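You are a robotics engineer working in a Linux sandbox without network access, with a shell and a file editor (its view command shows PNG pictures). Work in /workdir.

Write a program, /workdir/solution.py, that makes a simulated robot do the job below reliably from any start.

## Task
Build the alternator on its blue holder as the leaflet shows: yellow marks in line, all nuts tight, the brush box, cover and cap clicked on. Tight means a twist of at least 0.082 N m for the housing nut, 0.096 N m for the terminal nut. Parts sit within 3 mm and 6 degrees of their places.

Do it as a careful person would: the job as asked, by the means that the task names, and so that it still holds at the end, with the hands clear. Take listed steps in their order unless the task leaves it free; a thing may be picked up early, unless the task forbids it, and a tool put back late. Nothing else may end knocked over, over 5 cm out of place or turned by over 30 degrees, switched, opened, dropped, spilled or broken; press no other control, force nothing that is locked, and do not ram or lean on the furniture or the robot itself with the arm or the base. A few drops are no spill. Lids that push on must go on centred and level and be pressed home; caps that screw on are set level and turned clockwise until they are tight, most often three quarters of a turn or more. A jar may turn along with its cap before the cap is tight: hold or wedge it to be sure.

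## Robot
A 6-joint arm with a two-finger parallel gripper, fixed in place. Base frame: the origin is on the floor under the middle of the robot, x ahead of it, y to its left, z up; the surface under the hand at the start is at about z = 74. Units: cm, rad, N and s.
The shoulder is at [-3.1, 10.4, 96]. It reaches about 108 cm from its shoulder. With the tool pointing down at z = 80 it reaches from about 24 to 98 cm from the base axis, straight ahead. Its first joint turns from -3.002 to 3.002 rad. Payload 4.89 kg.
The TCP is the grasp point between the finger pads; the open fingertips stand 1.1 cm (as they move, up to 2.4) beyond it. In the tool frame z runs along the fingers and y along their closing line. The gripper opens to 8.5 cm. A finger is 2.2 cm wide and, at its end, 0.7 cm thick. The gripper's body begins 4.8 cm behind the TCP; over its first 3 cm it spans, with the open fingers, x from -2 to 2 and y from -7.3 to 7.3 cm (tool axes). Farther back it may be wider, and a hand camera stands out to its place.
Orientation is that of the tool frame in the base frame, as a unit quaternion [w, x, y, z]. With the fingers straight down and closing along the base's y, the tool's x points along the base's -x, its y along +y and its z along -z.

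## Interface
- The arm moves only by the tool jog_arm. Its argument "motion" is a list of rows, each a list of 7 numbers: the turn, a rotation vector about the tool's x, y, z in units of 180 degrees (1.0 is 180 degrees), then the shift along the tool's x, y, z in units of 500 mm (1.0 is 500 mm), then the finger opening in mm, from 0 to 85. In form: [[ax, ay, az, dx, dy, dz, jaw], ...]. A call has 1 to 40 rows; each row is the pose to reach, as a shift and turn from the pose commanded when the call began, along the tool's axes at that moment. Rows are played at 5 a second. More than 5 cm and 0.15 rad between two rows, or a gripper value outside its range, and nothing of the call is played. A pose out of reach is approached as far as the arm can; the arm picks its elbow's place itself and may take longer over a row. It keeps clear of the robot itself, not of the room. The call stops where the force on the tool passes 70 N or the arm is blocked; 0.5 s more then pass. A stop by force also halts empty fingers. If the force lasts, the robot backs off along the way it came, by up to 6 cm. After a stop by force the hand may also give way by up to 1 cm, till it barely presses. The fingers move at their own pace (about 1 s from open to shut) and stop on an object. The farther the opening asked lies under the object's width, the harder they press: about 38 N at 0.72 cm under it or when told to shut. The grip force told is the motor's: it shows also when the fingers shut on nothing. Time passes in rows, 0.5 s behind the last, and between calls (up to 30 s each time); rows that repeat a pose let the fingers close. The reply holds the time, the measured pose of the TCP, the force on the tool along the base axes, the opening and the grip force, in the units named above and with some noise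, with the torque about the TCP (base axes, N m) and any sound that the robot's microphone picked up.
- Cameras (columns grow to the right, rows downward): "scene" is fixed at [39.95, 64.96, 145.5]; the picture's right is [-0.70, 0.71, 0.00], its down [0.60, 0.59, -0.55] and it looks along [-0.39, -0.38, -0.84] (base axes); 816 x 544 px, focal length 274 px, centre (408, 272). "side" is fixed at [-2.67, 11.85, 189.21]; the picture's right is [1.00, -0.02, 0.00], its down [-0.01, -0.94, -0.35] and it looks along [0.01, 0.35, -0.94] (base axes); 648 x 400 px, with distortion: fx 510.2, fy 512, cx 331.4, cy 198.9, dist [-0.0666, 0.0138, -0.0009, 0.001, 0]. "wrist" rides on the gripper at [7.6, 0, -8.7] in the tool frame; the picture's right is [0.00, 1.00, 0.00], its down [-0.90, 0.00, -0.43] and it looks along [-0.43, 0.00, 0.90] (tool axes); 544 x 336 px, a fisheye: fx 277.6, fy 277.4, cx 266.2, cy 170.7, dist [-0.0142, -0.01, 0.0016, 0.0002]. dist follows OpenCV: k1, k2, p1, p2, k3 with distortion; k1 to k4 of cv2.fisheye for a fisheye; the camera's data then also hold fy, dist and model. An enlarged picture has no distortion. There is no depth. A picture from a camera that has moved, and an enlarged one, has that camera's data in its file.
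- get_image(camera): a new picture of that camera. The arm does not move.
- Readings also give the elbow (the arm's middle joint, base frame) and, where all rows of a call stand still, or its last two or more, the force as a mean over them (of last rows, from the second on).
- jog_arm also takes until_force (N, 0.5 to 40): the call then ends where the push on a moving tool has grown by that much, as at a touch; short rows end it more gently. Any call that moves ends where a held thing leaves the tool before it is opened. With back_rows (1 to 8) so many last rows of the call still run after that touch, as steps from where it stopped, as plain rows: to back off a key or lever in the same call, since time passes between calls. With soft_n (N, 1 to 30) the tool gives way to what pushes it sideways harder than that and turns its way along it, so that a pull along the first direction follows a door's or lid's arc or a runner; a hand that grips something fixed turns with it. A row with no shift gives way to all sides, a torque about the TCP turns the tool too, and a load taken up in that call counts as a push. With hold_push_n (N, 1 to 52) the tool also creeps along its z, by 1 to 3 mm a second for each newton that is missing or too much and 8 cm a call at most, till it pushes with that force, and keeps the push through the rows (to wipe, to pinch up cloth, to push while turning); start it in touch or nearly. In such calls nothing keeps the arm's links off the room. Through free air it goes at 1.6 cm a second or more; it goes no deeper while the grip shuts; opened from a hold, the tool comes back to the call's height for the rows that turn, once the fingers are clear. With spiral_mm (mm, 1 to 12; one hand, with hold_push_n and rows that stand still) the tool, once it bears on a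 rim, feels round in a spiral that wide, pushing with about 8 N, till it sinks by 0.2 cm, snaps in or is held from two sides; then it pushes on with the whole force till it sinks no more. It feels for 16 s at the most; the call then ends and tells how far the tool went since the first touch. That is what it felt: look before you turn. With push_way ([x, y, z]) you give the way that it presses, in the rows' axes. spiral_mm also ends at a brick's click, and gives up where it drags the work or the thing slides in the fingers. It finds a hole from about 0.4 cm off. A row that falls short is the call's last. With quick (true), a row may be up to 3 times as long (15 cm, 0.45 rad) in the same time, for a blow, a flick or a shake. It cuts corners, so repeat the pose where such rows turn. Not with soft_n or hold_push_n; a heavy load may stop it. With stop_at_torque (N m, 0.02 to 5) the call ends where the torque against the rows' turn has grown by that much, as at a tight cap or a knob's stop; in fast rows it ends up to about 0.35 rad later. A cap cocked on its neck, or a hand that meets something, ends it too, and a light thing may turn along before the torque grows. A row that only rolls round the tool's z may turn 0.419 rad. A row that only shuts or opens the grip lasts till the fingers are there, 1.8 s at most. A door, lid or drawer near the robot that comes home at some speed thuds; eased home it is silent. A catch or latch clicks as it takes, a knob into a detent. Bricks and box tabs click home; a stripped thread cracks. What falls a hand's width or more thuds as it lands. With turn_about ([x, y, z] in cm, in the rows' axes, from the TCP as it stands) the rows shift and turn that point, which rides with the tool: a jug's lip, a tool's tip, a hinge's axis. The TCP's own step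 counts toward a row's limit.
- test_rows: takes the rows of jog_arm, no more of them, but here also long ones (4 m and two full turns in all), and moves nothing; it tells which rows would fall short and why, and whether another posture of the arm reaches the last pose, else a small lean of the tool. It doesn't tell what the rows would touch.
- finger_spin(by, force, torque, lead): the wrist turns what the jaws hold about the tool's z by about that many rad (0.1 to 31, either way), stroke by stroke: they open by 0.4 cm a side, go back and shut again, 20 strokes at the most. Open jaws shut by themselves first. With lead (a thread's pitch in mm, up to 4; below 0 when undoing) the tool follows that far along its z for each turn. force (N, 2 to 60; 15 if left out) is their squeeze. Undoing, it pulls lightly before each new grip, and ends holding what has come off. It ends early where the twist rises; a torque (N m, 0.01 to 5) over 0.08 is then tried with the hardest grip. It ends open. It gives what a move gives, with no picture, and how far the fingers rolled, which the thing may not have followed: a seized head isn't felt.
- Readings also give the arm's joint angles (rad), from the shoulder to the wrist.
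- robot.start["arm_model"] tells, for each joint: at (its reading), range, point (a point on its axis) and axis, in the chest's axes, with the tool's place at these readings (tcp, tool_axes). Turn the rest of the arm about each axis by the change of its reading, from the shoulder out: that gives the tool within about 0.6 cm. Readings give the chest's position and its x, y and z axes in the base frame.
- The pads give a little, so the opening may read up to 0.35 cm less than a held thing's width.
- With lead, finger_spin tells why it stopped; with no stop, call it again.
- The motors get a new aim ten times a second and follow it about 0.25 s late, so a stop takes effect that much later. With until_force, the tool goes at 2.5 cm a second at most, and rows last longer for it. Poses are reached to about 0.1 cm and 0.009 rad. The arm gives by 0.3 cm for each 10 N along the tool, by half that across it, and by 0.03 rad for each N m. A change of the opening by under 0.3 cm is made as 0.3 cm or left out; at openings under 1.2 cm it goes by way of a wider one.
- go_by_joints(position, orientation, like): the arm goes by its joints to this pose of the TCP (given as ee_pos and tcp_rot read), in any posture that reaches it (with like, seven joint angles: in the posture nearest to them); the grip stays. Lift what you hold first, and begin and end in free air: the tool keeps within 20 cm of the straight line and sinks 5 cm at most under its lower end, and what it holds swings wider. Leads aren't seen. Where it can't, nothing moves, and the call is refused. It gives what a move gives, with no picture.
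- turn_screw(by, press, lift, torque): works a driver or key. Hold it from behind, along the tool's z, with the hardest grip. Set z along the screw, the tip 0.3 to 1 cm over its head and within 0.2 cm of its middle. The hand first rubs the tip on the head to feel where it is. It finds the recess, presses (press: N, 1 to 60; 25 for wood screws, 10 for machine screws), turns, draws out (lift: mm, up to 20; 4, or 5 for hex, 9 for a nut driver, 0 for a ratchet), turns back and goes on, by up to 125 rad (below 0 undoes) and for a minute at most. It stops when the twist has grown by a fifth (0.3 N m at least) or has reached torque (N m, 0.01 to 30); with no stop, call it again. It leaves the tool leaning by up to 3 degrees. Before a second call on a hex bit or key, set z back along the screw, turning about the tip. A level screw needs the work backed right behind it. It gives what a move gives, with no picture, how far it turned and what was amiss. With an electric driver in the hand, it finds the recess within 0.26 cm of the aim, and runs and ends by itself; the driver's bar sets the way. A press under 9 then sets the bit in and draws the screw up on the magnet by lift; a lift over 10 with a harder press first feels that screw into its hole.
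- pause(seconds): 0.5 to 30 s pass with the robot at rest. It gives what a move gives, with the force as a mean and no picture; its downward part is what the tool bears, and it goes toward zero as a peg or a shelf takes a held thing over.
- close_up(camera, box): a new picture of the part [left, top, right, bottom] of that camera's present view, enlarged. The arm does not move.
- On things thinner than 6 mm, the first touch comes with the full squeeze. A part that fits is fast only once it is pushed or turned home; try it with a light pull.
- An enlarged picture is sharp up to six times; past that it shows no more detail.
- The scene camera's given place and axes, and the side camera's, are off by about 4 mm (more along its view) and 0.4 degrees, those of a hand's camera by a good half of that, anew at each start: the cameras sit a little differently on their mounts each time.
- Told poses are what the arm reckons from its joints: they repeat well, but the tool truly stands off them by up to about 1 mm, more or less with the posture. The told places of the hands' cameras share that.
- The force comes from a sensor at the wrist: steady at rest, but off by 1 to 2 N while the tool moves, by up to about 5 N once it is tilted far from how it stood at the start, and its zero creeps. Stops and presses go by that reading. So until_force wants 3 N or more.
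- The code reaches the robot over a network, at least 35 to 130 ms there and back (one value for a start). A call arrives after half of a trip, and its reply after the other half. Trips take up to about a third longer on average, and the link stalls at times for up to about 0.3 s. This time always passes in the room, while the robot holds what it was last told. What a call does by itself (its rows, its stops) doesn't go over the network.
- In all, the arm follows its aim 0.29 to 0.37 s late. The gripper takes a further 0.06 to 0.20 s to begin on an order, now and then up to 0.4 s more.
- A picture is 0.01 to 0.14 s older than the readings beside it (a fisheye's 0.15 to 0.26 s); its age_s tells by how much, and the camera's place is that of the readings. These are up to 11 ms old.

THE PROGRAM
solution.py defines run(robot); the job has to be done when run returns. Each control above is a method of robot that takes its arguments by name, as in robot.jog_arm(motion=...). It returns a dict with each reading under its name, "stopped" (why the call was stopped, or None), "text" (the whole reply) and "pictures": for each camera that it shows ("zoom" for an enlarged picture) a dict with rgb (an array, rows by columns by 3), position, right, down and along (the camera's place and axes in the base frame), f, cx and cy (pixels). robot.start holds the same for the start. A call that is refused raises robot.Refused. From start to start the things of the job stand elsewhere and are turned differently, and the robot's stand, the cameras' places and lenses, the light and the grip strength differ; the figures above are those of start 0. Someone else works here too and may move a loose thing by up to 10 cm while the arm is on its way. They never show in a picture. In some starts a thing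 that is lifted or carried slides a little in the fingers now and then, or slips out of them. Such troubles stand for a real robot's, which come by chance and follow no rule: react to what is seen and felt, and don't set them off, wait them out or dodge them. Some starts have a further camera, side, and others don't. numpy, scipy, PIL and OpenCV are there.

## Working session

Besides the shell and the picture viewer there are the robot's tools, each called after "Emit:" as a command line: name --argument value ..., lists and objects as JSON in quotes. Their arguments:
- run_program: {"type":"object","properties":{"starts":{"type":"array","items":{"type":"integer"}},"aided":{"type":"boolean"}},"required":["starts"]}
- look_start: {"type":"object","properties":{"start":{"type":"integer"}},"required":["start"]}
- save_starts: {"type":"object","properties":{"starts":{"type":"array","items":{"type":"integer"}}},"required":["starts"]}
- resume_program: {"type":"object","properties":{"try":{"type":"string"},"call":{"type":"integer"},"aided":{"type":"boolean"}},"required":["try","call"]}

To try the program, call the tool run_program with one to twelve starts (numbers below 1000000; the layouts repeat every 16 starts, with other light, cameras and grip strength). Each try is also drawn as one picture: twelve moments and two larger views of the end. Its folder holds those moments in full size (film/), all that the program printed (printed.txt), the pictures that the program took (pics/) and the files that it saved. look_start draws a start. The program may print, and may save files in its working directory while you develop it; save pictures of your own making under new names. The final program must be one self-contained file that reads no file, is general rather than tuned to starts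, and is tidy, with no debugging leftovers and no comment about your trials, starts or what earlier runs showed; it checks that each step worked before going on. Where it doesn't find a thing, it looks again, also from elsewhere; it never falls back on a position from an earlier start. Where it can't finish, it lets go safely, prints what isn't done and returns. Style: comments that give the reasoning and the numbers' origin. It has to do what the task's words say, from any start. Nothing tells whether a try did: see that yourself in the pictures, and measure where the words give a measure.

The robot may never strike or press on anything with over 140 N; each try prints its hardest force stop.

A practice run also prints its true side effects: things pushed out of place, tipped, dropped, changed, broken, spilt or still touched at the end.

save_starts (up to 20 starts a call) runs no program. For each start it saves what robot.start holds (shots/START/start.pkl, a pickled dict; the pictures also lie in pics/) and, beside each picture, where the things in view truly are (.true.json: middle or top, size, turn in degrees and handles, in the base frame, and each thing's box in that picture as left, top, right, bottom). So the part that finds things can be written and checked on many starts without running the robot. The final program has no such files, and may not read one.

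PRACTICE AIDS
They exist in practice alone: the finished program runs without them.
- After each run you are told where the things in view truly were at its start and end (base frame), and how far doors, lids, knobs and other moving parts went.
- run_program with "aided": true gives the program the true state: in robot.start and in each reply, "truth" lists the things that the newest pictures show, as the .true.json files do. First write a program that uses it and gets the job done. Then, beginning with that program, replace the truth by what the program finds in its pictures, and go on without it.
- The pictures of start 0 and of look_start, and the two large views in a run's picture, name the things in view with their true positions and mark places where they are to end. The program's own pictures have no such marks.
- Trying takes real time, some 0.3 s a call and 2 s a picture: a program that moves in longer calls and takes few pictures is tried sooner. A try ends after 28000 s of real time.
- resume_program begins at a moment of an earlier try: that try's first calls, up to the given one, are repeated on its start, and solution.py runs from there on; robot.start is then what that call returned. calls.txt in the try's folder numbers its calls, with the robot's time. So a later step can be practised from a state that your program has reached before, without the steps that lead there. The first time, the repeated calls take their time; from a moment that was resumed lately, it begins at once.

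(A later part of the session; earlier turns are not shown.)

```bash
cd /workdir; cat src/d_arm.py; tail -30 runs/054_start166/calls.txt | cut -c1-260
```

```text
# ------------------------------------------------------------------------------------------
# The arm: paths, guarded moves and the fingers
# ------------------------------------------------------------------------------------------

WIDE_OPEN = 8.5
ROW_SHIFT, ROW_TURN = 4.5, 0.14     # a little under the 5 cm and 0.15 rad that a row may take
ROLL_LIMIT = 2.85                   # the last joint ends at 3.05 rad
HARD_GRIP = 0.8                     # this far under a thing's width the fingers press with all of 38 N
# The joints move in steps, so the readings scatter this much round the commanded pose.
SCATTER = np.diag([0.035, 0.035, 0.035, 0.0025, 0.0025, 0.004]) ** 2
LINK_SKIN = 5.0 * np.array([-UP] + [heading(a) - 0.5 * UP for a in every(PI / 3)])      # links are 9 cm thick


def hand_pose(p, yaw):
    """Fingers straight down.  The camera looks along heading(yaw); they close across it."""
    return Pose(p, turn(yaw * UP) @ np.diag([-1.0, 1.0, -1.0]))


def hand_yaw(pose):
    return Pose(R=pose.R * [-1, 1, -1]).yaw


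@functools.lru_cache(maxsize=None)
def hand_points(opening, step=0.7):
    """Points all over fingers, knuckles, palm, wrist and what it carries, in the tool frame."""
    tip, half = tip_reach(opening), opening / 2

    def steps(a, b):
        return np.linspace(a, b, 1 + math.ceil(abs(b - a) / step))

    def frame(x0, x1, y0, y1, z):
        return ([(x, y, z) for x in steps(x0, x1) for y in (y0, y1, -y0, -y1)]
                + [(x, side * y, z) for x in (x0, x1) for y in steps(y0, y1) for side in (-1, 1)])

    # Cuts through a finger, from its root to its tip: z, half its width, its inner and outer y.
    cuts = np.array([(-9.5, 2.0, 0.0, 5.5), (-6.2, 2.0, 0.0, 6.3 + half / 4), (tip - 4.6, 2.0, half, half + 3.1),
                     (tip - 4.0, 2.0, half, half + 2.6), (tip - 3.4, 1.4, half, half + 2.0),
                     (tip - 2.2, 1.1, half, half + 1.0), (tip, 1.1, half, half + 0.8)])
    points = []
    for z in np.r_[steps(-9.5, tip), cuts[:, 0]]:
        wide, inner, outer = (np.interp(z, cuts[:, 0], cuts[:, k]) for k in (1, 2, 3))
        points += frame(-wide, wide, inner, outer, z)
    for z, r in ((-6.5, 3.8), (-9.0, 4.0), (-12.0, 4.6), (-16.0, 5.0), (-20.0, 5.5), (-25.0, 6.5)):
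        points += [r * heading(a / r) + z * UP for a in steps(0, 2 * PI * r)]
    for z in (-7.8, -12.0):     # the camera on its bracket, and the box opposite to it
        points += [(x, y, z) for x in steps(3.7, 10.4) for y in steps(-2.6, 2.6)]
        points += [(x, y, z) for x in steps(-5.7, -3.7) for y in steps(-1.9, 1.9)]
    return np.unique(np.round(points, 2), axis=0)


def beside(points, columns):
    """The columns (x, y, radius, top) near the points, and each point's distance from their walls."""
    low, high, reach = points[:, :2].min(0), points[:, :2].max(0), columns[:, 2:3] + 2.0
    near = ((columns[:, :2] > low - reach) & (columns[:, :2] < high + reach)).all(1)
    columns = columns[near & (columns[:, 3] > points[:, 2].min() - 2.0)]
    return columns, cdist(points[:, :2], columns[:, :2]) - columns[:, 2]


def gap(points, columns):
    """How near the points come to any of the columns, up to 2 cm."""
    columns, aside = beside(points, columns)
    return float(np.maximum(aside, points[:, 2:] - columns[:, 3]).min(initial=2.0))


def lift_needed(points, columns):
    """How far the points must rise to pass the columns by 2 cm."""
    columns, aside = beside(points, columns)
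    return float((columns[:, 3] + 2.0 - points[:, 2:])[aside < 2.0].max(initial=0.0))


class Arm:
    def __init__(self, robot):
        self.robot = robot
        self.snapped = False                            # whether a click was heard since this was cleared
        self.read(robot.start)
        self.aim, self.doubt = self.tool, SCATTER       # the commanded pose, and its covariance
        self.jaw = WIDE_OPEN                            # the opening asked for
        self.shoulder = np.array(robot.start["chest position"]) + robot.start["arm_model"]["point"][0]

    def read(self, reply):
        w, x, y, z = reply["tcp_rot"]
        self.tool = Pose(reply["ee_pos"], Rotation.from_quat([x, y, z, w]).as_matrix())
        self.opening = reply["grip_width"]
        self.force = np.array(reply.get("mean force", reply["ft_force"]), float)
        self.torque = np.array(reply["wrist_torque"], float)
        self.stopped = reply["stopped"] or ""
        self.snapped |= "snap" in str(reply.get("heard", ""))
        self.heard = str(reply.get("heard", ""))  #D
        self.short = any(key.startswith("out of reach") for key in reply)

    # From the arm model: the wrist's centre lies 24.2 cm behind the TCP, 13.33 cm beside the
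    # arm's plane and 9.97 cm from the forearm's end; upper arm and forearm are 42.5 and 39.2 cm long.

    def _wrist(self, p, way):
        """For fingers at p that point along `way`: the tool's x at no roll, and the forearm's end."""
        wrist = p - 24.2 * way - self.shoulder
        first = math.atan2(wrist[1], wrist[0]) - math.asin(min(1.0, 13.33 / norm(wrist[:2])))
        across = heading(first + PI / 2)
        link = np.cross(across, way)
        link /= norm(link)
        return link, wrist + 9.97 * link - 13.33 * across

    def roll(self, pose):
        """The last joint's angle at that pose."""
        link, _ = self._wrist(pose.p, pose.R[:, 2])
        return math.atan2(np.cross(link, pose.R[:, 0]) @ pose.R[:, 2], link @ pose.R[:, 0])

    def rolled(self, p, roll, way=-UP):
        x = turn(roll * way) @ self._wrist(np.asarray(p, float), way)[0]
        return Pose(p, np.array([x, np.cross(way, x), way]).T)

    def spare_reach(self, pose):
        return 80.5 - norm(self._wrist(pose.p, pose.R[:, 2])[1])

    def links(self, pose):
        """Points on the underside of wrist and forearm, which hang low when the hand leans."""
        link, end = self._wrist(pose.p, pose.R[:, 2])
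        wrist, across = pose.out([0, 0, -24.2]) - self.shoulder, np.cross(UP, end) / norm(end[:2])
        along = (norm(end) ** 2 + 42.5 ** 2 - 39.2 ** 2) / (2 * norm(end))
        elbow = (along * end + math.sqrt(max(0.0, 42.5 ** 2 - along ** 2)) * np.cross(end, across)) / norm(end)
        axis = np.vstack([np.linspace(wrist - 2 * link, wrist + 9.97 * link, 4),
                          np.linspace(wrist + 9.97 * link, end - 2 * across, 5), np.linspace(end, elbow, 10)])
        return (self.shoulder + axis[:, None] + LINK_SKIN).reshape(-1, 3)

    def reaches(self, pose):
        return self.spare_reach(pose) > 0 and abs(self.roll(pose)) < ROLL_LIMIT

    def polar(self, p):
        x, y, _ = p - self.shoulder
        return math.hypot(x, y), math.atan2(y, x)

    def _rows(self, poses, jaws):
        back = self.aim.inverse()
        steps = [back @ pose for pose in poses]
        return [[*map(float, rotvec(step.R) / PI), *map(float, step.p / 50), 10.0 * float(jaw)]
                for step, jaw in zip(steps, jaws)]

    def _track(self, aim):
        """Rows count from the commanded pose, which is not told: a Kalman filter follows it."""
        swing = np.eye(6)
        swing[:3, 3:] = np.cross(np.eye(3), aim.p - self.aim.p).T
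        self.aim, self.doubt = aim, swing @ self.doubt @ swing.T + 0.03 * SCATTER
        if norm(self.force[:2]) < 2.5 and self.force[2] < 3.0:      # nothing bends the arm
            gain = self.doubt @ np.linalg.inv(self.doubt + SCATTER)
            step = gain @ np.r_[self.tool.p - aim.p, rotvec(self.tool.R @ aim.R.T)]
            self.aim = Pose(aim.p + step[:3], turn(step[3:]) @ aim.R)
            self.doubt = self.doubt - gain @ self.doubt

    def _lose_track(self):
        """After the robot has steered by itself.  It gives by 0.03 cm for each newton."""
        self.aim, self.doubt = self.tool.shifted(-0.03 * max(self.force[2], 0) * UP), 25 * SCATTER

    def _send(self, poses, jaws, **how):
        self.read(self.robot.jog_arm(motion=self._rows(poses, jaws), **how))
        way = poses[-1].p - self.aim.p
        if "on the row's line" in self.stopped and norm(way) > 0.01:
            self._track(Pose(self.aim.p + way * ((self.tool.p - self.aim.p) @ way) / (way @ way), poses[-1].R))
        elif self.stopped or self.short or "hold_push_n" in how:
            self._lose_track()
        else:
            self._track(poses[-1])
        if "left the tool" in self.stopped:
            raise Trouble("the part slipped out of the fingers")
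        return not (self.stopped or self.short)

    def play(self, poses, **how):
        """Plays poses as rows.  Tells whether all were played."""
        while poses:
            poses = self.line(self.aim, poses[0], 4.95, 0.149) + poses[1:]
            if not self._send(poses[:40], [self.jaw] * 40, **how):
                return False
            poses = poses[40:]
        return True

    @staticmethod
    def line(start, goal, shift=ROW_SHIFT, angle=ROW_TURN):
        way, spin = goal.p - start.p, rotvec(goal.R @ start.R.T)
        n = max(1, math.ceil(norm(way) / shift), math.ceil(norm(spin) / angle))
        return [Pose(start.p + way * k / n, turn(spin * k / n) @ start.R) for k in range(1, n + 1)]

    def move(self, goal, shift=ROW_SHIFT):
        """Straight through free air."""
        self.follow(self.line(self.aim, goal, shift))

    def feel(self, goal, force=5.0, shift=0.25):
        """Straight to the goal or to a touch.  Tells whether it got there."""
        return self.play(self.line(self.aim, goal, shift, 0.05), until_force=force)

    def press(self, force, rows=6, **how):
        self.play([self.aim] * rows, hold_push_n=force, **how)

    def rest(self, seconds=0.5):
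        self.read(self.robot.pause(seconds=seconds))

    def fingers(self, opening):
        self.jaw = min(WIDE_OPEN, max(0.0, opening))
        self.play([self.aim] * 2)

    @staticmethod
    def rolls(start, angle):
        """Rows that only roll, and so may turn by 0.419 rad each.  Clockwise from above is positive."""
        n = max(1, math.ceil(abs(angle) / 0.41))
        return [start @ Pose.level((0, 0, 0), angle * k / n) for k in range(1, n + 1)]

    def stroke(self, angle, **how):
        """Rolls with the fingers shut.  Tells whether it went all the way."""
        return self._send(self.rolls(self.aim, angle), [self.jaw] * 40, **how)

    def regrip(self, goal, wide, tight):
        """Opens, shifts and rolls to the goal, and shuts again."""
        roll = self.roll(self.aim)
        start = self.rolled(goal.p, roll)
        rolls = self.rolls(start, self.roll(goal) - roll)
        self.jaw = tight
        # The arm follows 0.3 s late: one row at rest lets it arrive before the fingers do.
        return self._send([self.aim, start] + rolls + [rolls[-1]] * 2, [wide] * (len(rolls) + 3) + [tight])

    def route(self, goal, columns, points, near, far, swing):
        """A path round the base, between the radii near and far, that rises just enough to clear the columns.

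        A far end is left or approached at a slant, by that swing in bearing."""
        ends = []
        for pose in (self.aim, goal):
            r, bearing = self.polar(pose.p)
            ends.append(np.r_[r, bearing, self.roll(pose), turn(-bearing * UP) @ pose.R[:, 2]])
        out = [np.r_[np.clip(end[0], near, far), end[1] + swing * (end[0] > far), end[2:]] for end in ends]
        track = [ends[0]]
        for a, b in zip([ends[0]] + out, out + [ends[1]]):
            change = np.abs(b - a)
            n = math.ceil(max(math.hypot(change[0], change[1] * max(a[0], b[0])) / 3.2,
                              (abs(b[1] - a[1] - b[2] + a[2]) + norm(change[3:])) / 0.125) - 1e-6)
            track += [a + (b - a) * k / n for k in range(1, n + 1)]
        poses = []
        for r, bearing, roll, *way in track:
            p = (self.shoulder + r * heading(bearing)) * [1, 1, 0] + min(self.aim.p[2], goal.p[2]) * UP
            pose = self.rolled(p, roll, turn(bearing * UP) @ way / norm(way))
            poses.append(pose.raised(max(lift_needed(pose.out(points), columns),
                                         lift_needed(self.links(pose), columns) - 1.5)))
        need = np.array([self.aim.p[2]] + [pose.p[2] for pose in poses] + [goal.p[2]])
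        # One hump; each height is taken a step early and left a step late, as the arm cuts corners.
        need = np.maximum(np.maximum(need[:-2], need[2:]), need[1:-1])
        heights = np.minimum(np.maximum.accumulate(need), np.maximum.accumulate(need[::-1])[::-1])
        path, last = [], self.aim
        for pose, z in zip(poses, heights):
            pose = pose.raised(z - pose.p[2])
            path += self.line(last, pose, 4.8, 0.145)
            last = pose
        return path + self.line(last, goal, 3.0)

    def passable(self, path):
        """The stretch is reckoned here; whether the robot is in its own way, only the robot knows."""
        if min(map(self.spare_reach, path)) < min(0.0, self.spare_reach(self.aim)) - 0.3:
            return False
        places = [self.polar(pose.p) for pose in path]
        if all(r > 52 and abs(bearing) < 2.4 for r, bearing in places) and all(pose.R[2, 2] < -0.99 for pose in path):
            return True
        rows = np.array(self._rows(path[::-math.ceil(len(path) / 40)][::-1], [self.jaw] * 40))
        # The test takes turns literally, so past 180 degrees they must go on instead of flipping over.
        for last, row in zip(rows, rows[1:]):
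            if last[:3] @ row[:3] < -0.25:
                row[:3] *= 1 - 2 / norm(row[:3])
        return "would fall short" not in self.robot.test_rows(motion=rows.tolist())["text"]

    def plan(self, goal, columns, load=np.zeros((0, 3)), then=()):
        """A path to the goal from which the poses `then` can be reached too, or None."""
        points = np.vstack([hand_points(round(self.jaw, 1), 1.5), hand_points(round(self.opening, 1), 1.5), load])
        for detour in ((0, 200, 0), (45, 200, 0), (55, 200, 0), (50, 68, 0), (50, 68, 0.3), (50, 68, -0.3)):
            path = self.route(goal, columns, points, *detour)
            if self.passable(path + list(then)):
                return path + [goal]
        return None

    def follow(self, path):
        if path is None:
            raise Trouble("there is no way for the arm")
        if not self.play(path):
            raise Trouble(f"the arm did not get through: {self.stopped or 'out of reach'}")


class Eye:
    """The wrist camera."""

    def __init__(self, robot, arm):
        self.robot, self.arm = robot, arm
        picture = robot.start["pictures"]["wrist"]
        self.lens = {key: picture[key] for key in ("f", "fy", "cx", "cy", "dist")}
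        self.size = np.array(picture["rgb"].shape[1::-1])
        self.mount = arm.tool.inverse() @ camera_pose(picture)
        self.fix = Pose()

    def look(self, point, radius):
        """An enlarged picture of all that lies within `radius` of a point."""
        q = (self.arm.tool @ self.mount).into(point)
        off = math.atan2(norm(q[:2]), q[2])
        bent = off * (1 + sum(k * off ** (2 * n + 2) for n, k in enumerate(self.lens["dist"])))
        middle = bent * q[:2] / max(norm(q[:2]), 1e-9) * [self.lens["f"], self.lens["fy"]]
        middle = np.clip(middle + [self.lens["cx"], self.lens["cy"]], 10, self.size - 10)
        # Past six times, an enlargement shows nothing more.
        half = max(self.lens["f"] * math.atan(radius / norm(q)), self.size[0] / 12)
        half = np.minimum(half, np.minimum(middle, self.size - middle))
        return self.enlarge([*(middle - half), *(middle + half)])

    def enlarge(self, box):
        picture = self.robot.close_up(camera="wrist", box=[int(round(v)) for v in box])["pictures"]["zoom"]
        return View(picture, self.arm.tool, self.arm.opening, self.fix)

    def look_around(self):
        """Two overlapping pictures of the upper two thirds of the view, which the fingers leave free."""
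        width, height = self.size
        return [self.enlarge([width * left, 0, width * (left + 0.48), height * 0.68]) for left in (0.08, 0.43)]

    def takes_in(self, hand, points):
        """Which points `look_around` would show well from that pose of the hand."""
        x, y, z = (hand @ self.mount).into(points).T
        return (np.abs(x) < 0.72 * z) & (y > -0.58 * z) & (y < 0.08 * z)


585 1068.8 s jog_arm
586 1071.4 s jog_arm
587 1072.5 s pause
588 1072.5 s close_up
589 1073.8 s jog_arm
590 1075.7 s jog_arm
591 1075.8 s close_up
592 1083.1 s jog_arm
593 1084.3 s jog_arm
594 1086.5 s jog_arm
595 1087.4 s jog_arm
596 1089.7 s jog_arm
597 1090.9 s jog_arm
598 1092.4 s jog_arm
599 1093.4 s pause
600 1093.5 s close_up
601 1095.3 s jog_arm
602 1096.4 s pause
603 1096.4 s close_up
604 1103.8 s jog_arm
605 1104.9 s pause
606 1104.9 s close_up
607 1107.1 s jog_arm
608 1115.2 s jog_arm
609 1117.4 s jog_arm
610 1117.5 s close_up
611 1120.7 s jog_arm
612 1122.4 s pause
613 1126.0 s jog_arm
614 1127.1 s jog_arm
```

View /workdir/runs/054_start166/film.png

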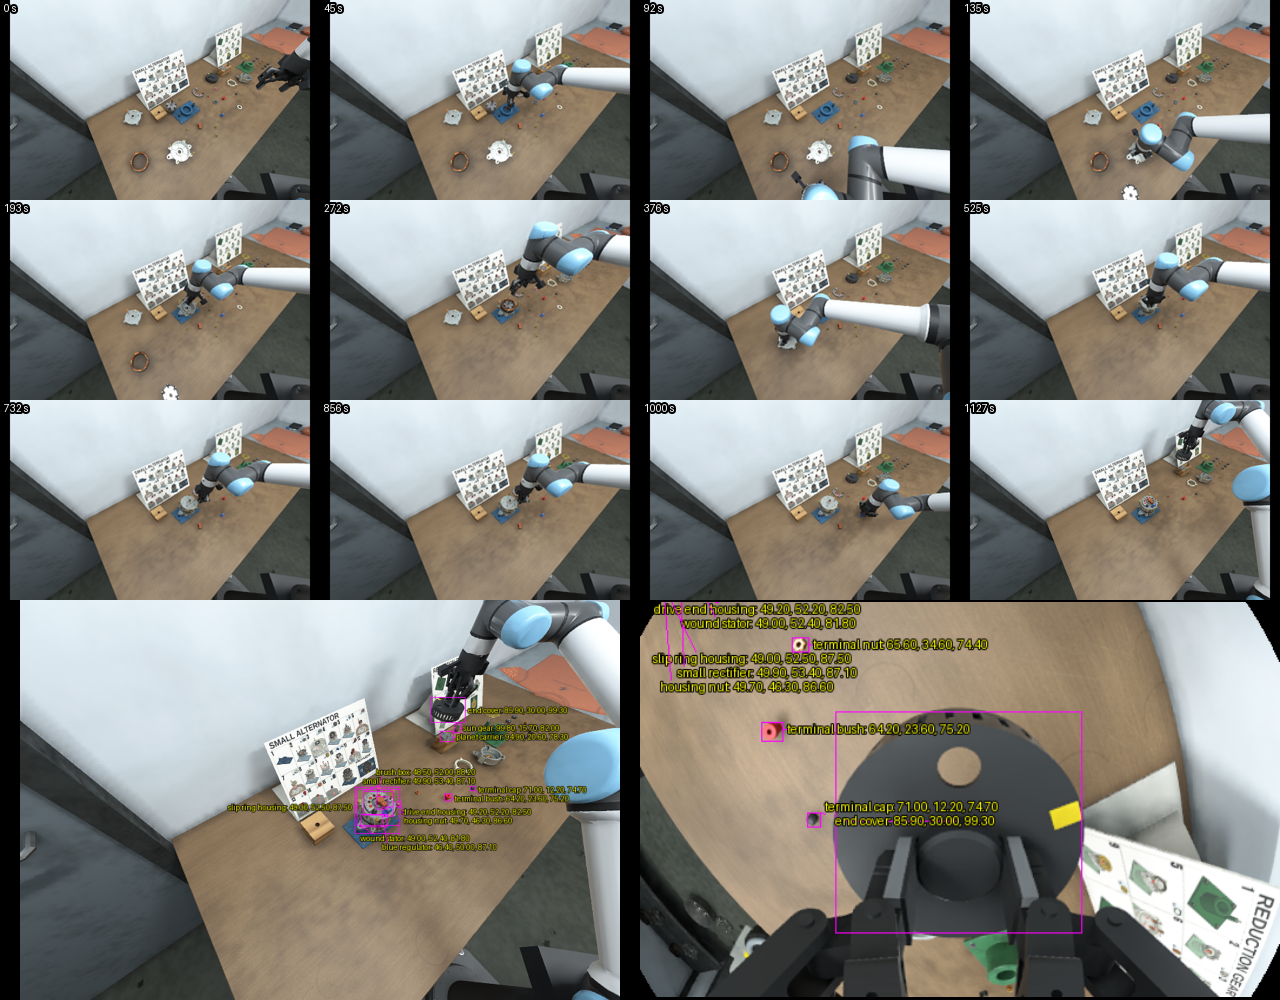

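View /workdir/runs/054_start162/film.png

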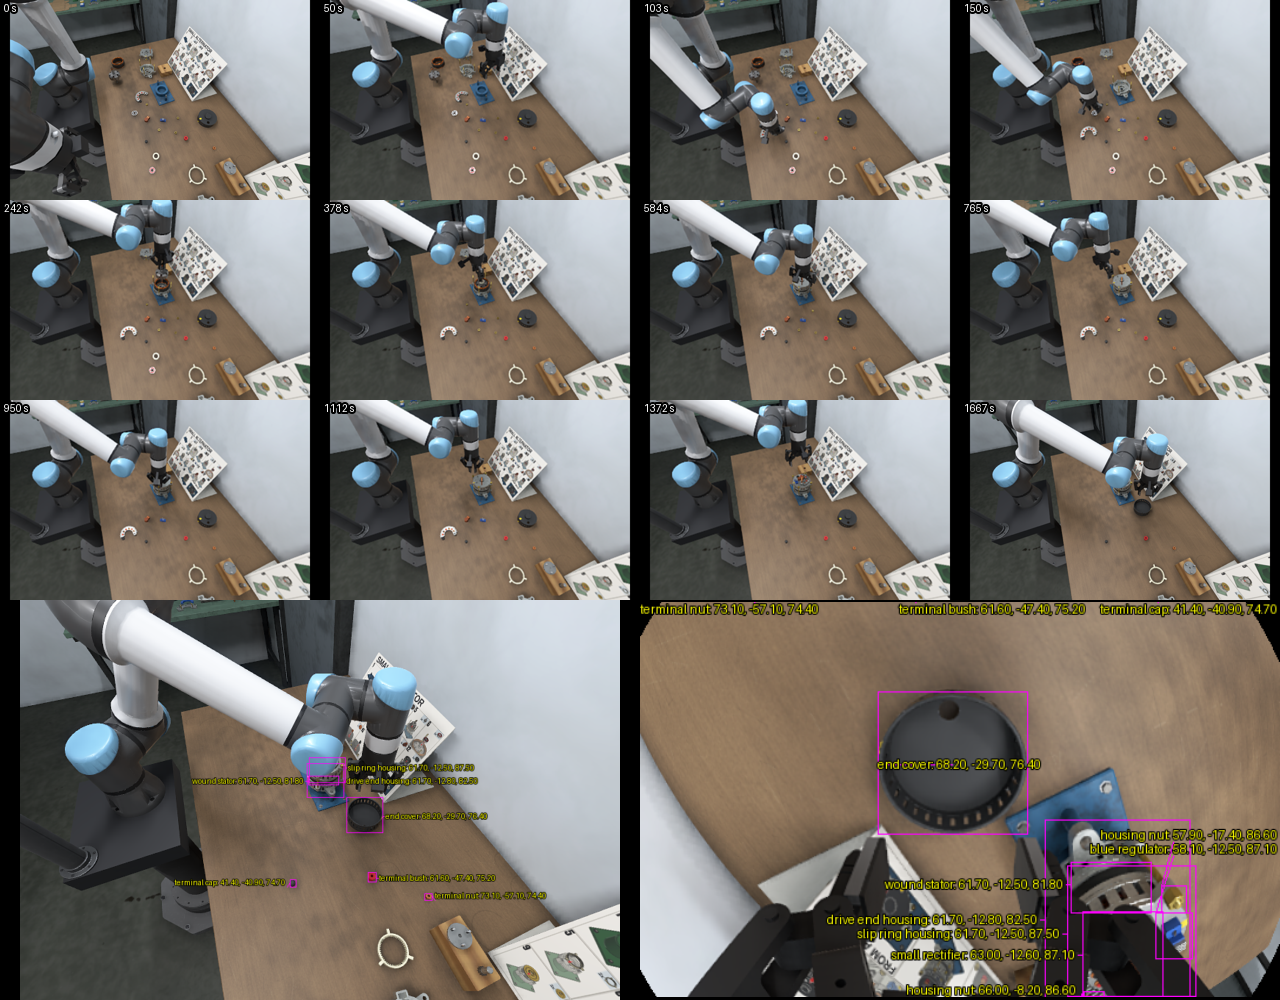

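```bash
cd /workdir && cat dev/offw.py dev/r12.py dev/pl.py dev/ps.py; cat tmp/o3.py; cat src/c_wmap.py
```

```text
# offline builder from a checkpoint: w = world('045_start67', 743)
import sys; sys.path.insert(0,'/workdir/dev')
from off import *
exec(open('/workdir/dev/dbg.py').read())
say=lambda *a: print(*a)
def world(run, call, cls=None):
    class R: start=pickle.load(open('/workdir/shots/15/start.pkl','rb')); test_rows=staticmethod(lambda motion: dict(text=''))
    st=eval(__import__('re').sub(r'<<run_path>[^<>]*>','None',open(glob.glob(f'/workdir/runs/{run}/state_{call:04d}*')[0]).read()), dict(inf=math.inf, np=np, array=np.array))
    w=restore(cls or Builder,R,st); w.arm.tool=w.arm.aim
    if w.others.shape[1]==4 and SHAPES['cap'].columns(Pose()).shape[1]==5: w.others=np.c_[w.others,np.zeros(len(w.others))]
    return w
class Only(Builder):
    def make_room(self): raise GiveUp("survey only")
def run(robot):
    robot = Spy(robot)
    w = Only(robot)
    try: w.build()
    except GiveUp as reason: print(reason)
    raise RuntimeError("survey only")
import sys, json, glob, re, numpy as np
# list close-ups of a run with call number, time, camera place
d = sys.argv[1]; lo, hi = int(sys.argv[2]), int(sys.argv[3])
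calls = [l.split() for l in open(f"runs/{d}/calls.txt") if l[0].isdigit()]
cu = [(int(c[0]), c[1]) for c in calls if c[3] == "close_up"]
pics = sorted(int(re.search(r"(\d+)_zoom", f).group(1)) for f in glob.glob(f"runs/{d}/pics/*_zoom.json"))
assert len(cu) == len(pics), (len(cu), len(pics))
print("; ".join(f"{c}/{p} {np.round(json.load(open(f'runs/{d}/pics/{p:03d}_zoom.json'))['position']).astype(int).tolist()}".replace(", ", ",") for (c, t), p in zip(cu, pics) if lo <= c <= hi))
import sys, cv2, numpy as np
# ps.py dir cols size n1 n2 ...
d, cols, size = sys.argv[1], int(sys.argv[2]), int(sys.argv[3])
ims = []
for n in sys.argv[4:]:
    im = cv2.imread(f"runs/{d}/pics/{int(n):03d}_zoom.png")[::-1, ::-1]
    s = size / max(im.shape[:2]); im = cv2.resize(im, None, fx=s, fy=s, interpolation=cv2.INTER_AREA)
    c = np.zeros((size, size, 3), np.uint8); c[:im.shape[0], :im.shape[1]] = im[:size, :size]
    cv2.putText(c, n, (4, 16), 0, 0.55, (0, 255, 255), 1); ims.append(c)
while len(ims) % cols: ims.append(np.zeros_like(ims[0]))
cv2.imwrite("tmp/s.png", np.vstack([np.hstack(ims[k:k + cols]) for k in range(0, len(ims), cols)]))
import sys; sys.path.insert(0,'/workdir/dev')
exec(open('/workdir/dev/offw.py').read())
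def W(run):
    f=glob.glob(f'/workdir/runs/{run}/state_*survey*')[0]
    return world(run, int(f.split('/')[-1].split('_')[1]))
def draw(w,name,extra=()):
    im=np.full((700,1000,3),255,np.uint8); P=lambda p:(int(500+w.holder.pose.into([*p[:2],74])[0]*9),int(350-w.holder.pose.into([*p[:2],74])[1]*9))
    for x,y,r,t in w.others: h=min(255,int((t-74)*9)); cv2.circle(im,P([x,y]),int(r*9),(255-h,200-h*200//255,h),-1)
    for p in w.standing():
        for x,y,r,t in p.columns(): cv2.circle(im,P([x,y]),int(r*9),(0,150,0),1)
    for p in extra: cv2.circle(im,P(p),6,(0,0,0),-1)
    cv2.circle(im,P(w.arm.shoulder),int(93*9),(0,0,0),1)
    cv2.imwrite(name,im)
if __name__=="__main__":
    w=W('052_start149')
    print([p.name for p in w.parts if not p.pose], [(p.name,w.hemmed_in(p)) for p in w.loose() if w.hemmed_in(p)])
    draw(w,'/workdir/tmp/a.png')
    w.part('rotor').pose=Pose.level([4.2,79.1,w.bench],0)
    for p in w.loose():
        if p.name=='housing nut': print(p.pose.p,len(w.choices(p,w.seats(p.name))),len(w.choices(p)))
    seat=w.seats('housing nut')[0]; g=GRIPS['housing nut'][0]; hand=seat@g.hand(g.yaws[0])
    print(w.arm.reaches(hand), w.arm.roll(hand), gap(hand.out(hand_points(2.2)), w.others))
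    w=W('052_start145'); p=min(w.loose(),key=lambda p:norm(p.pose.p-[89.8,18.7,74])); print(p.name,p.pose.p,w.arm.polar(p.pose.p),len(w.choices(p)))
    for shape in postures(p.name):
        p.shape=shape; p.pose=Pose.level([92.1,17.8,w.bench],math.radians(159)); print(shape.tilt,len(w.choices(p)),len(w.rakes(p)[1]))
    draw(w,'/workdir/tmp/b.png',[p.pose.p])
    cv2.imwrite('/workdir/tmp/s.png',np.vstack([cv2.imread('/workdir/tmp/a.png'),cv2.imread('/workdir/tmp/b.png')]))
# ------------------------------------------------------------------------------------------
# The bench from above: colours tell where to look for each part, and what stands in the way
# ------------------------------------------------------------------------------------------

LOG = []  #D
WOOD, GREY, PALE, DARK, BRASS, COPPER, RED, BLUE = range(8)

# For each part, plainest first: the height of its face, the radius from which on the bench is
# bare, and rings round its axis: (colour, inner radius, outer radius, share of that colour).
LOOKS = {
    "slip ring housing": (3.5, 7.2, [(PALE, 1.2, 5.3, 1.0)]),
    "drive end housing": (2.5, 7.2, [(PALE, 1.0, 5.3, 0.7)]),
    "cover": (3.5, 6.2, [(DARK, 0.0, 5.1, 0.9)]),
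    "stator": (4.2, 6.0, [(COPPER, 3.95, 4.6, 0.8)]),
    "rectifier": (1.0, 5.4, [(GREY, 2.4, 4.6, 0.5), (RED, 2.6, 3.6, 0.1), (WOOD, 0.0, 1.8, 0.8)]),
    "rotor": (8.3, 4.8, [(GREY, 0.0, 3.6, 1.0), (DARK, 2.4, 3.6, 0.25)]),
    "regulator": (1.0, 2.5, [(BLUE, 0.0, 1.7, 0.5)]),
    "bush": (1.8, 1.9, [(RED, 0.0, 0.9, 1.0)]),
    "brush box": (1.8, 3.3, [(COPPER, 0.0, 1.2, 1.0)]),
    "large bearing": (1.0, 2.5, [(GREY, 0.8, 1.7, 1.0), (DARK, 1.1, 1.4, 0.3), (PALE, 0.8, 1.7, 0.15)]),
    "sleeve": (0.8, 2.4, [(GREY, 1.0, 1.6, 0.7)]),
    "small bearing": (0.8, 2.1, [(RED, 0.7, 1.3, 0.7)]),
    "housing nut": (0.8, 1.5, [(BRASS, 0.0, 0.7, 0.55)]),
    "cap": (1.0, 1.6, [(DARK, 0.0, 0.7, 0.8)]),
    "terminal nut": (0.8, 1.6, [(COPPER, 0.0, 0.8, 0.3)]),
}
TOPPLED_LOOKS = {**LOOKS, "rotor": (5.0, 8.0, [(GREY, 0.0, 2.8, 1.0)])}


def tints(view):
    """Red over green, blue over green and brightness, as logarithms: a cast only shifts them."""
    logs = np.log(cv2.GaussianBlur(view.rgb.astype(np.float32), (0, 0), 0.8) + 6)
    return np.dstack([logs[..., 0] - logs[..., 1], logs[..., 2] - logs[..., 1], logs[..., 1]])


def wood_tint(views, spots):
    """Most of the spots are bare bench, so their median is the wood."""
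    return np.median(np.vstack([view.sample(tints(view), spots[None])[view.shows(spots[None])]
                                for view in views]), axis=0)


def colour_maps(view, wood):
    """How far each pixel is of each colour, from 0 to 255.  Sheen pales a colour but keeps its hue."""
    red, blue, light = (tints(view) - wood).transpose(2, 0, 1)
    bare = np.hypot(red, blue) < 0.06
    light = light - (np.median(light[bare]) if bare.mean() > 0.02 else 0)     # exposure varies
    red, blue = red + 0.165, blue - 0.185                                       # wood against steel
    depth, hue = np.hypot(red, blue), np.degrees(np.arctan2(-blue, red))

    def of_hue(middle, half, least):
        return ramp(np.abs(hue - middle), half + 5, half - 3) * ramp(depth, 0.7 * least, least)

    # Where red is overexposed, copper turns yellow.
    unclipped = ramp(cv2.GaussianBlur(view.rgb[..., 0], (0, 0), 0.8).astype(np.float32), 240, 220)

    # Seen from straight above, copper gleams in the wood's own colour, but brighter than its grain gets.
    coarse = np.clip(128 + 80 * light[::4, ::4], 0, 255).astype(np.uint8)
    around = cv2.resize(cv2.medianBlur(coarse, 15), light.shape[::-1]) / 80 - 1.6
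    gleam = ramp(light - around, 0.12, 0.2) * of_hue(47, 16, 0.12)
    grey = ramp(depth, 0.13, 0.08)
    # Wooden blocks are of a deeper colour than the bench, or brighter for their depth.
    bench = of_hue(47, 14, 0.12) * ramp(depth + 0.22 * np.maximum(light, -0.2), 0.41, 0.36)
    maps = [bench * (1 - gleam), grey, grey * ramp(light, -0.25, 0.1), grey * ramp(light, 0.0, -0.25),
            of_hue(80, 16, 0.25) * unclipped, np.maximum(of_hue(42, 16, 0.48), 0.5 * gleam),
            of_hue(0, 16, 0.22), of_hue(-125, 35, 0.25)]
    return np.dstack([np.uint8(255 * share) for share in maps])


def blue_spots(pictures, shoulder, height):
    """Places within reach where a fixed camera shows a blue patch amid wood, the likeliest first."""
    grid = np.arange(-100.0, 100.0)
    points = np.dstack([*np.meshgrid(grid, grid), np.full((200, 200), height + 1.5)])
    away = np.linalg.norm((points - shoulder)[..., :2], axis=2)
    score = np.zeros(away.shape)
    for name in set(pictures) - {"wrist"}:
        view = View(pictures[name])
        red, green, blue = np.log(view.sample(view.rgb, points).astype(np.float32) + 8).transpose(2, 0, 1)
        shown = view.shows(points).astype(np.float32)
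        patch = cv2.GaussianBlur(shown * (blue - red > 0.35) * (blue - green > 0.08), (0, 0), 4)
        wood = cv2.GaussianBlur(shown * (red - blue > 0.15) * (red > green), (0, 0), 12)
        score += patch * (0.05 + wood) * (away > 35) * (away < 90)
    while score.max() > 0.04:
        best = points[np.unravel_index(score.argmax(), score.shape)]
        yield best - 1.5 * UP
        score[np.linalg.norm(points - best, axis=2) < 14] = 0


class Chart:
    """Views from several places, laid over one another in the holder's frame."""

    CELL = 0.2

    def __init__(self, views, frame, spots, wood):
        self.views, self.frame = views, frame
        self.colours = [colour_maps(view, wood) for view in views]
        self.bare = [cv2.erode(cv2.medianBlur(np.ascontiguousarray(colours[..., WOOD]), 5), np.ones((7, 7)))
                     for colours in self.colours]
        spots = frame.into(spots)
        self.low, self.high = np.round(spots.min(0)) - 12, np.round(spots.max(0)) + 12
        self.planes = {}
        self.tops = self.carve()
        # The leaflet, with its pictures of parts, and the wall are all that is both tall and wide.
        tall = cv2.morphologyEx((self.tops > 25).astype(np.uint8), cv2.MORPH_OPEN, np.ones((3, 3)))
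        _, labels, stats, _ = cv2.connectedComponentsWithStats(tall)
        self.walls = (tall > 0) & (stats[labels, cv2.CC_STAT_AREA] > 150)
        self.from_walls = cv2.resize(cv2.distanceTransform((~self.walls).astype(np.uint8), cv2.DIST_L2, 5),
                                     self.grid(0.0, self.CELL).shape[1::-1])

    def grid(self, z, cell):
        x, y = np.meshgrid(*(np.arange(a + cell / 2, b, cell) for a, b in zip(self.low[:2], self.high[:2])))
        return self.frame.out(np.dstack([x, y, np.full(x.shape, z)]))

    def plane(self, z):
        """The mean colours at a height, and where any of the views shows bare bench through it."""
        if z not in self.planes:
            points = self.grid(z, self.CELL)
            total, weights, empty = np.zeros((*points.shape[:2], 8), np.float32), 0.01, 0
            for view, colours, bare in zip(self.views, self.colours, self.bare):
                way = view.camera.p - points
                weight = np.float32(view.shows(points) * way[..., 2] ** 2 / (way ** 2).sum(2))
                total += weight[..., None] * np.dstack([view.sample(colours[..., k:k + 4], points) for k in (0, 4)])
                weights += weight
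                empty = np.maximum(empty, view.sample(bare, points) * (weight > 0))
            self.planes[z] = np.uint8(total / weights[..., None]), empty
        return [image / np.float32(255) for image in self.planes[z]]

    def inside(self, circles, cell):
        """The cells of the grid that lie in any of the circles (x, y, radius)."""
        mask = np.zeros(self.grid(0.0, cell).shape[:2], np.uint8)
        for x, y, radius in circles:
            middle = (self.frame.into([x, y, self.frame.p[2]]) - self.low)[:2] / cell - 0.5
            cv2.circle(mask, [int(v) for v in 16 * middle], int(16 * radius / cell), 1, -1, shift=4)
        return mask

    def ring_mean(self, image, inner, outer):
        steps = np.arange(-round(outer / self.CELL), round(outer / self.CELL) + 1) * self.CELL
        r = np.hypot(*np.meshgrid(steps, steps))
        ring = ((r >= inner) & (r <= outer)).astype(np.float32)
        return cv2.filter2D(image.astype(np.float32), -1, ring / ring.sum(), borderType=cv2.BORDER_CONSTANT)

    def likely_places(self, looks, taken):
        """The places whose colours suit a part's looks best, outside the taken circles (x, y, radius)."""
        z, clear, rings = looks
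        colours, empty = self.plane(z)
        points = self.grid(0.0, self.CELL)
        known = self.inside(taken, self.CELL)
        # A part stands by itself, and no view sees the bench through its face.
        around = self.ring_mean(np.maximum(np.maximum(empty, known), 0.5 * (self.from_walls < 1.5)), clear, clear + 0.8)
        score = (self.from_walls > 0.6 * clear) * (1 - known) * ramp(around, *((0.2, 0.5) if clear > 4 else (0.6, 0.9)))
        score *= ramp(self.ring_mean(1 - empty, *rings[0][1:3]), 0.2, 0.7 * rings[0][3] + 0.2)
        for colour, inner, outer, share in rings:
            mean = self.ring_mean(colours[..., colour] * (1 - known * (z < 5)), inner, outer)
            score *= ramp(mean, 0, share) * (0.95 + 0.05 * mean)
        while score.max() > 0.1:
            best = np.unravel_index(score.argmax(), score.shape)
            yield float(score[best]), points[best]
            score[np.linalg.norm(points - points[best], axis=2) < max(2.0, rings[0][2])] = 0

    def pick(self, name, shapes, taken):
        """The best of a part's shapes and its pose, by colours and outline together; or no pose."""
        best, choice = 0.15, (shapes[0], None)
        for shape in shapes:
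            looks = (TOPPLED_LOOKS if shape.tilt else LOOKS)[name]
            # The grey floor along the bench's edge yields many false places for the grey parts.
            for colours, place in itertools.islice(self.likely_places(looks, taken), 40):
                if colours > best:
                    outline, pose = self.check(shape, place)
                    LOG.append((name, shape.tilt, colours, outline, place.copy()))  #D
                    # From afar a part looks much the same upside down, but it seldom lies so.
                    merit = colours * outline * (0.75 if shape.tilt == PI else 1.0)
                    if outline > 0.45 and merit > best:
                        best, choice = merit, (shape, pose)
        return choice

    def check(self, shape, place):
        """Fits an outline near a place, in the best views of it."""
        points = place + shape.points
        views = [view for view in self.views if view.shows(points).mean() > 0.85]
        views = sorted(views, key=lambda view: norm((view.camera.p - place)[:2]))[:3]
        if not views:
            return 0.0, None
        reach = 0.6 + 0.2 * np.abs(shape.points[:, :2]).max()
        poses = [fit(shape, pose, views[:1], shape.on_bench) for pose in search(shape, views[0], place, reach, 2)]
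        # The views disagree by a few mm until the camera is calibrated, so each fits on its own.
        scores = [np.mean([support(shape, fit(shape, pose, [view], shape.on_bench, (0.3, 0.15, 0.08)), view)
                           for view in views]) for pose in poses]
        return max(scores), poses[int(np.argmax(scores))]

    def carve(self):
        """How high things stand on each square cm: all room is free through which bare wood shows."""
        layers = [self.grid(z, 1.0) for z in np.arange(0.5, 28.0)]
        free, shown = np.zeros(np.shape(layers)[:3], bool), False
        for view, bare in zip(self.views, self.bare):
            for k, layer in enumerate(layers):
                free[k] |= view.shows(layer) & (view.sample(bare, layer) > 0.8 * 255)
            shown |= view.shows(layers[0], 12)
        shown = cv2.erode(shown.astype(np.uint8), np.ones((5, 5)))
        tops = (np.cumprod(~free, axis=0).sum(0) * shown).astype(np.uint8)
        # Brown pictures on the leaflet pass for wood and cut slits into it; those are filled.
        return np.where(tops > 0, cv2.morphologyEx(tops, cv2.MORPH_CLOSE, np.ones((5, 5))), 0)

    def block(self):
        """The columns of the wooden block for the rotor, if it shows.  Carving makes it thrice as tall as it is."""
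        feet, bulk = self.grid(0.0, 1.0), cv2.blur(((self.tops > 3) & ~self.walls).astype(np.float32), (9, 9))
        for _ in range(8):
            place = feet[np.unravel_index(bulk.argmax(), bulk.shape)]
            score, pose = self.check(SHAPES["block"], place)
            if score > 0.8:
                say("block", self.frame.into(pose.p), score)  #D
                return SHAPES["block"].columns(pose)
            bulk[np.linalg.norm(feet - place, axis=2) < 5] = 0
        return np.zeros((0, 4))

    def obstacles(self, known):
        """Columns for all that stands outside the known circles.  Mere fringes of those are dropped."""
        block = self.block()
        rest = (self.tops > 0) * (1 - self.inside(np.vstack([known, block[:, :3] + [0, 0, 1.2]]), 1.0))
        rest = (rest > 0) & (cv2.dilate(cv2.erode(rest, np.ones((2, 2))), np.ones((3, 3))) > 0)
        feet, tops = self.grid(0.0, 1.0), self.tops.astype(float)
        # No wood shows above the leaflet, so its slope is added here: it leans back by 30 degrees.
        y = self.frame.into(feet)[..., 1]
        behind = self.walls & (y > 0)
        if behind.any():
            fronts = np.where(behind, y, np.inf).min(0)[behind.any(0)]
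            slope = 1.0 + 1.73 * np.maximum(y - np.percentile(fronts, 20), 0)
            near = cv2.dilate(behind.astype(np.uint8), np.ones((7, 13))) > 0      # its edges show in some views only
            tops = np.where(behind, slope, np.where(near, np.minimum(tops, slope), tops))
        return np.vstack([block, np.c_[feet[rest][:, :2], np.full(rest.sum(), 0.7), (feet[..., 2] + tops)[rest]]])
```

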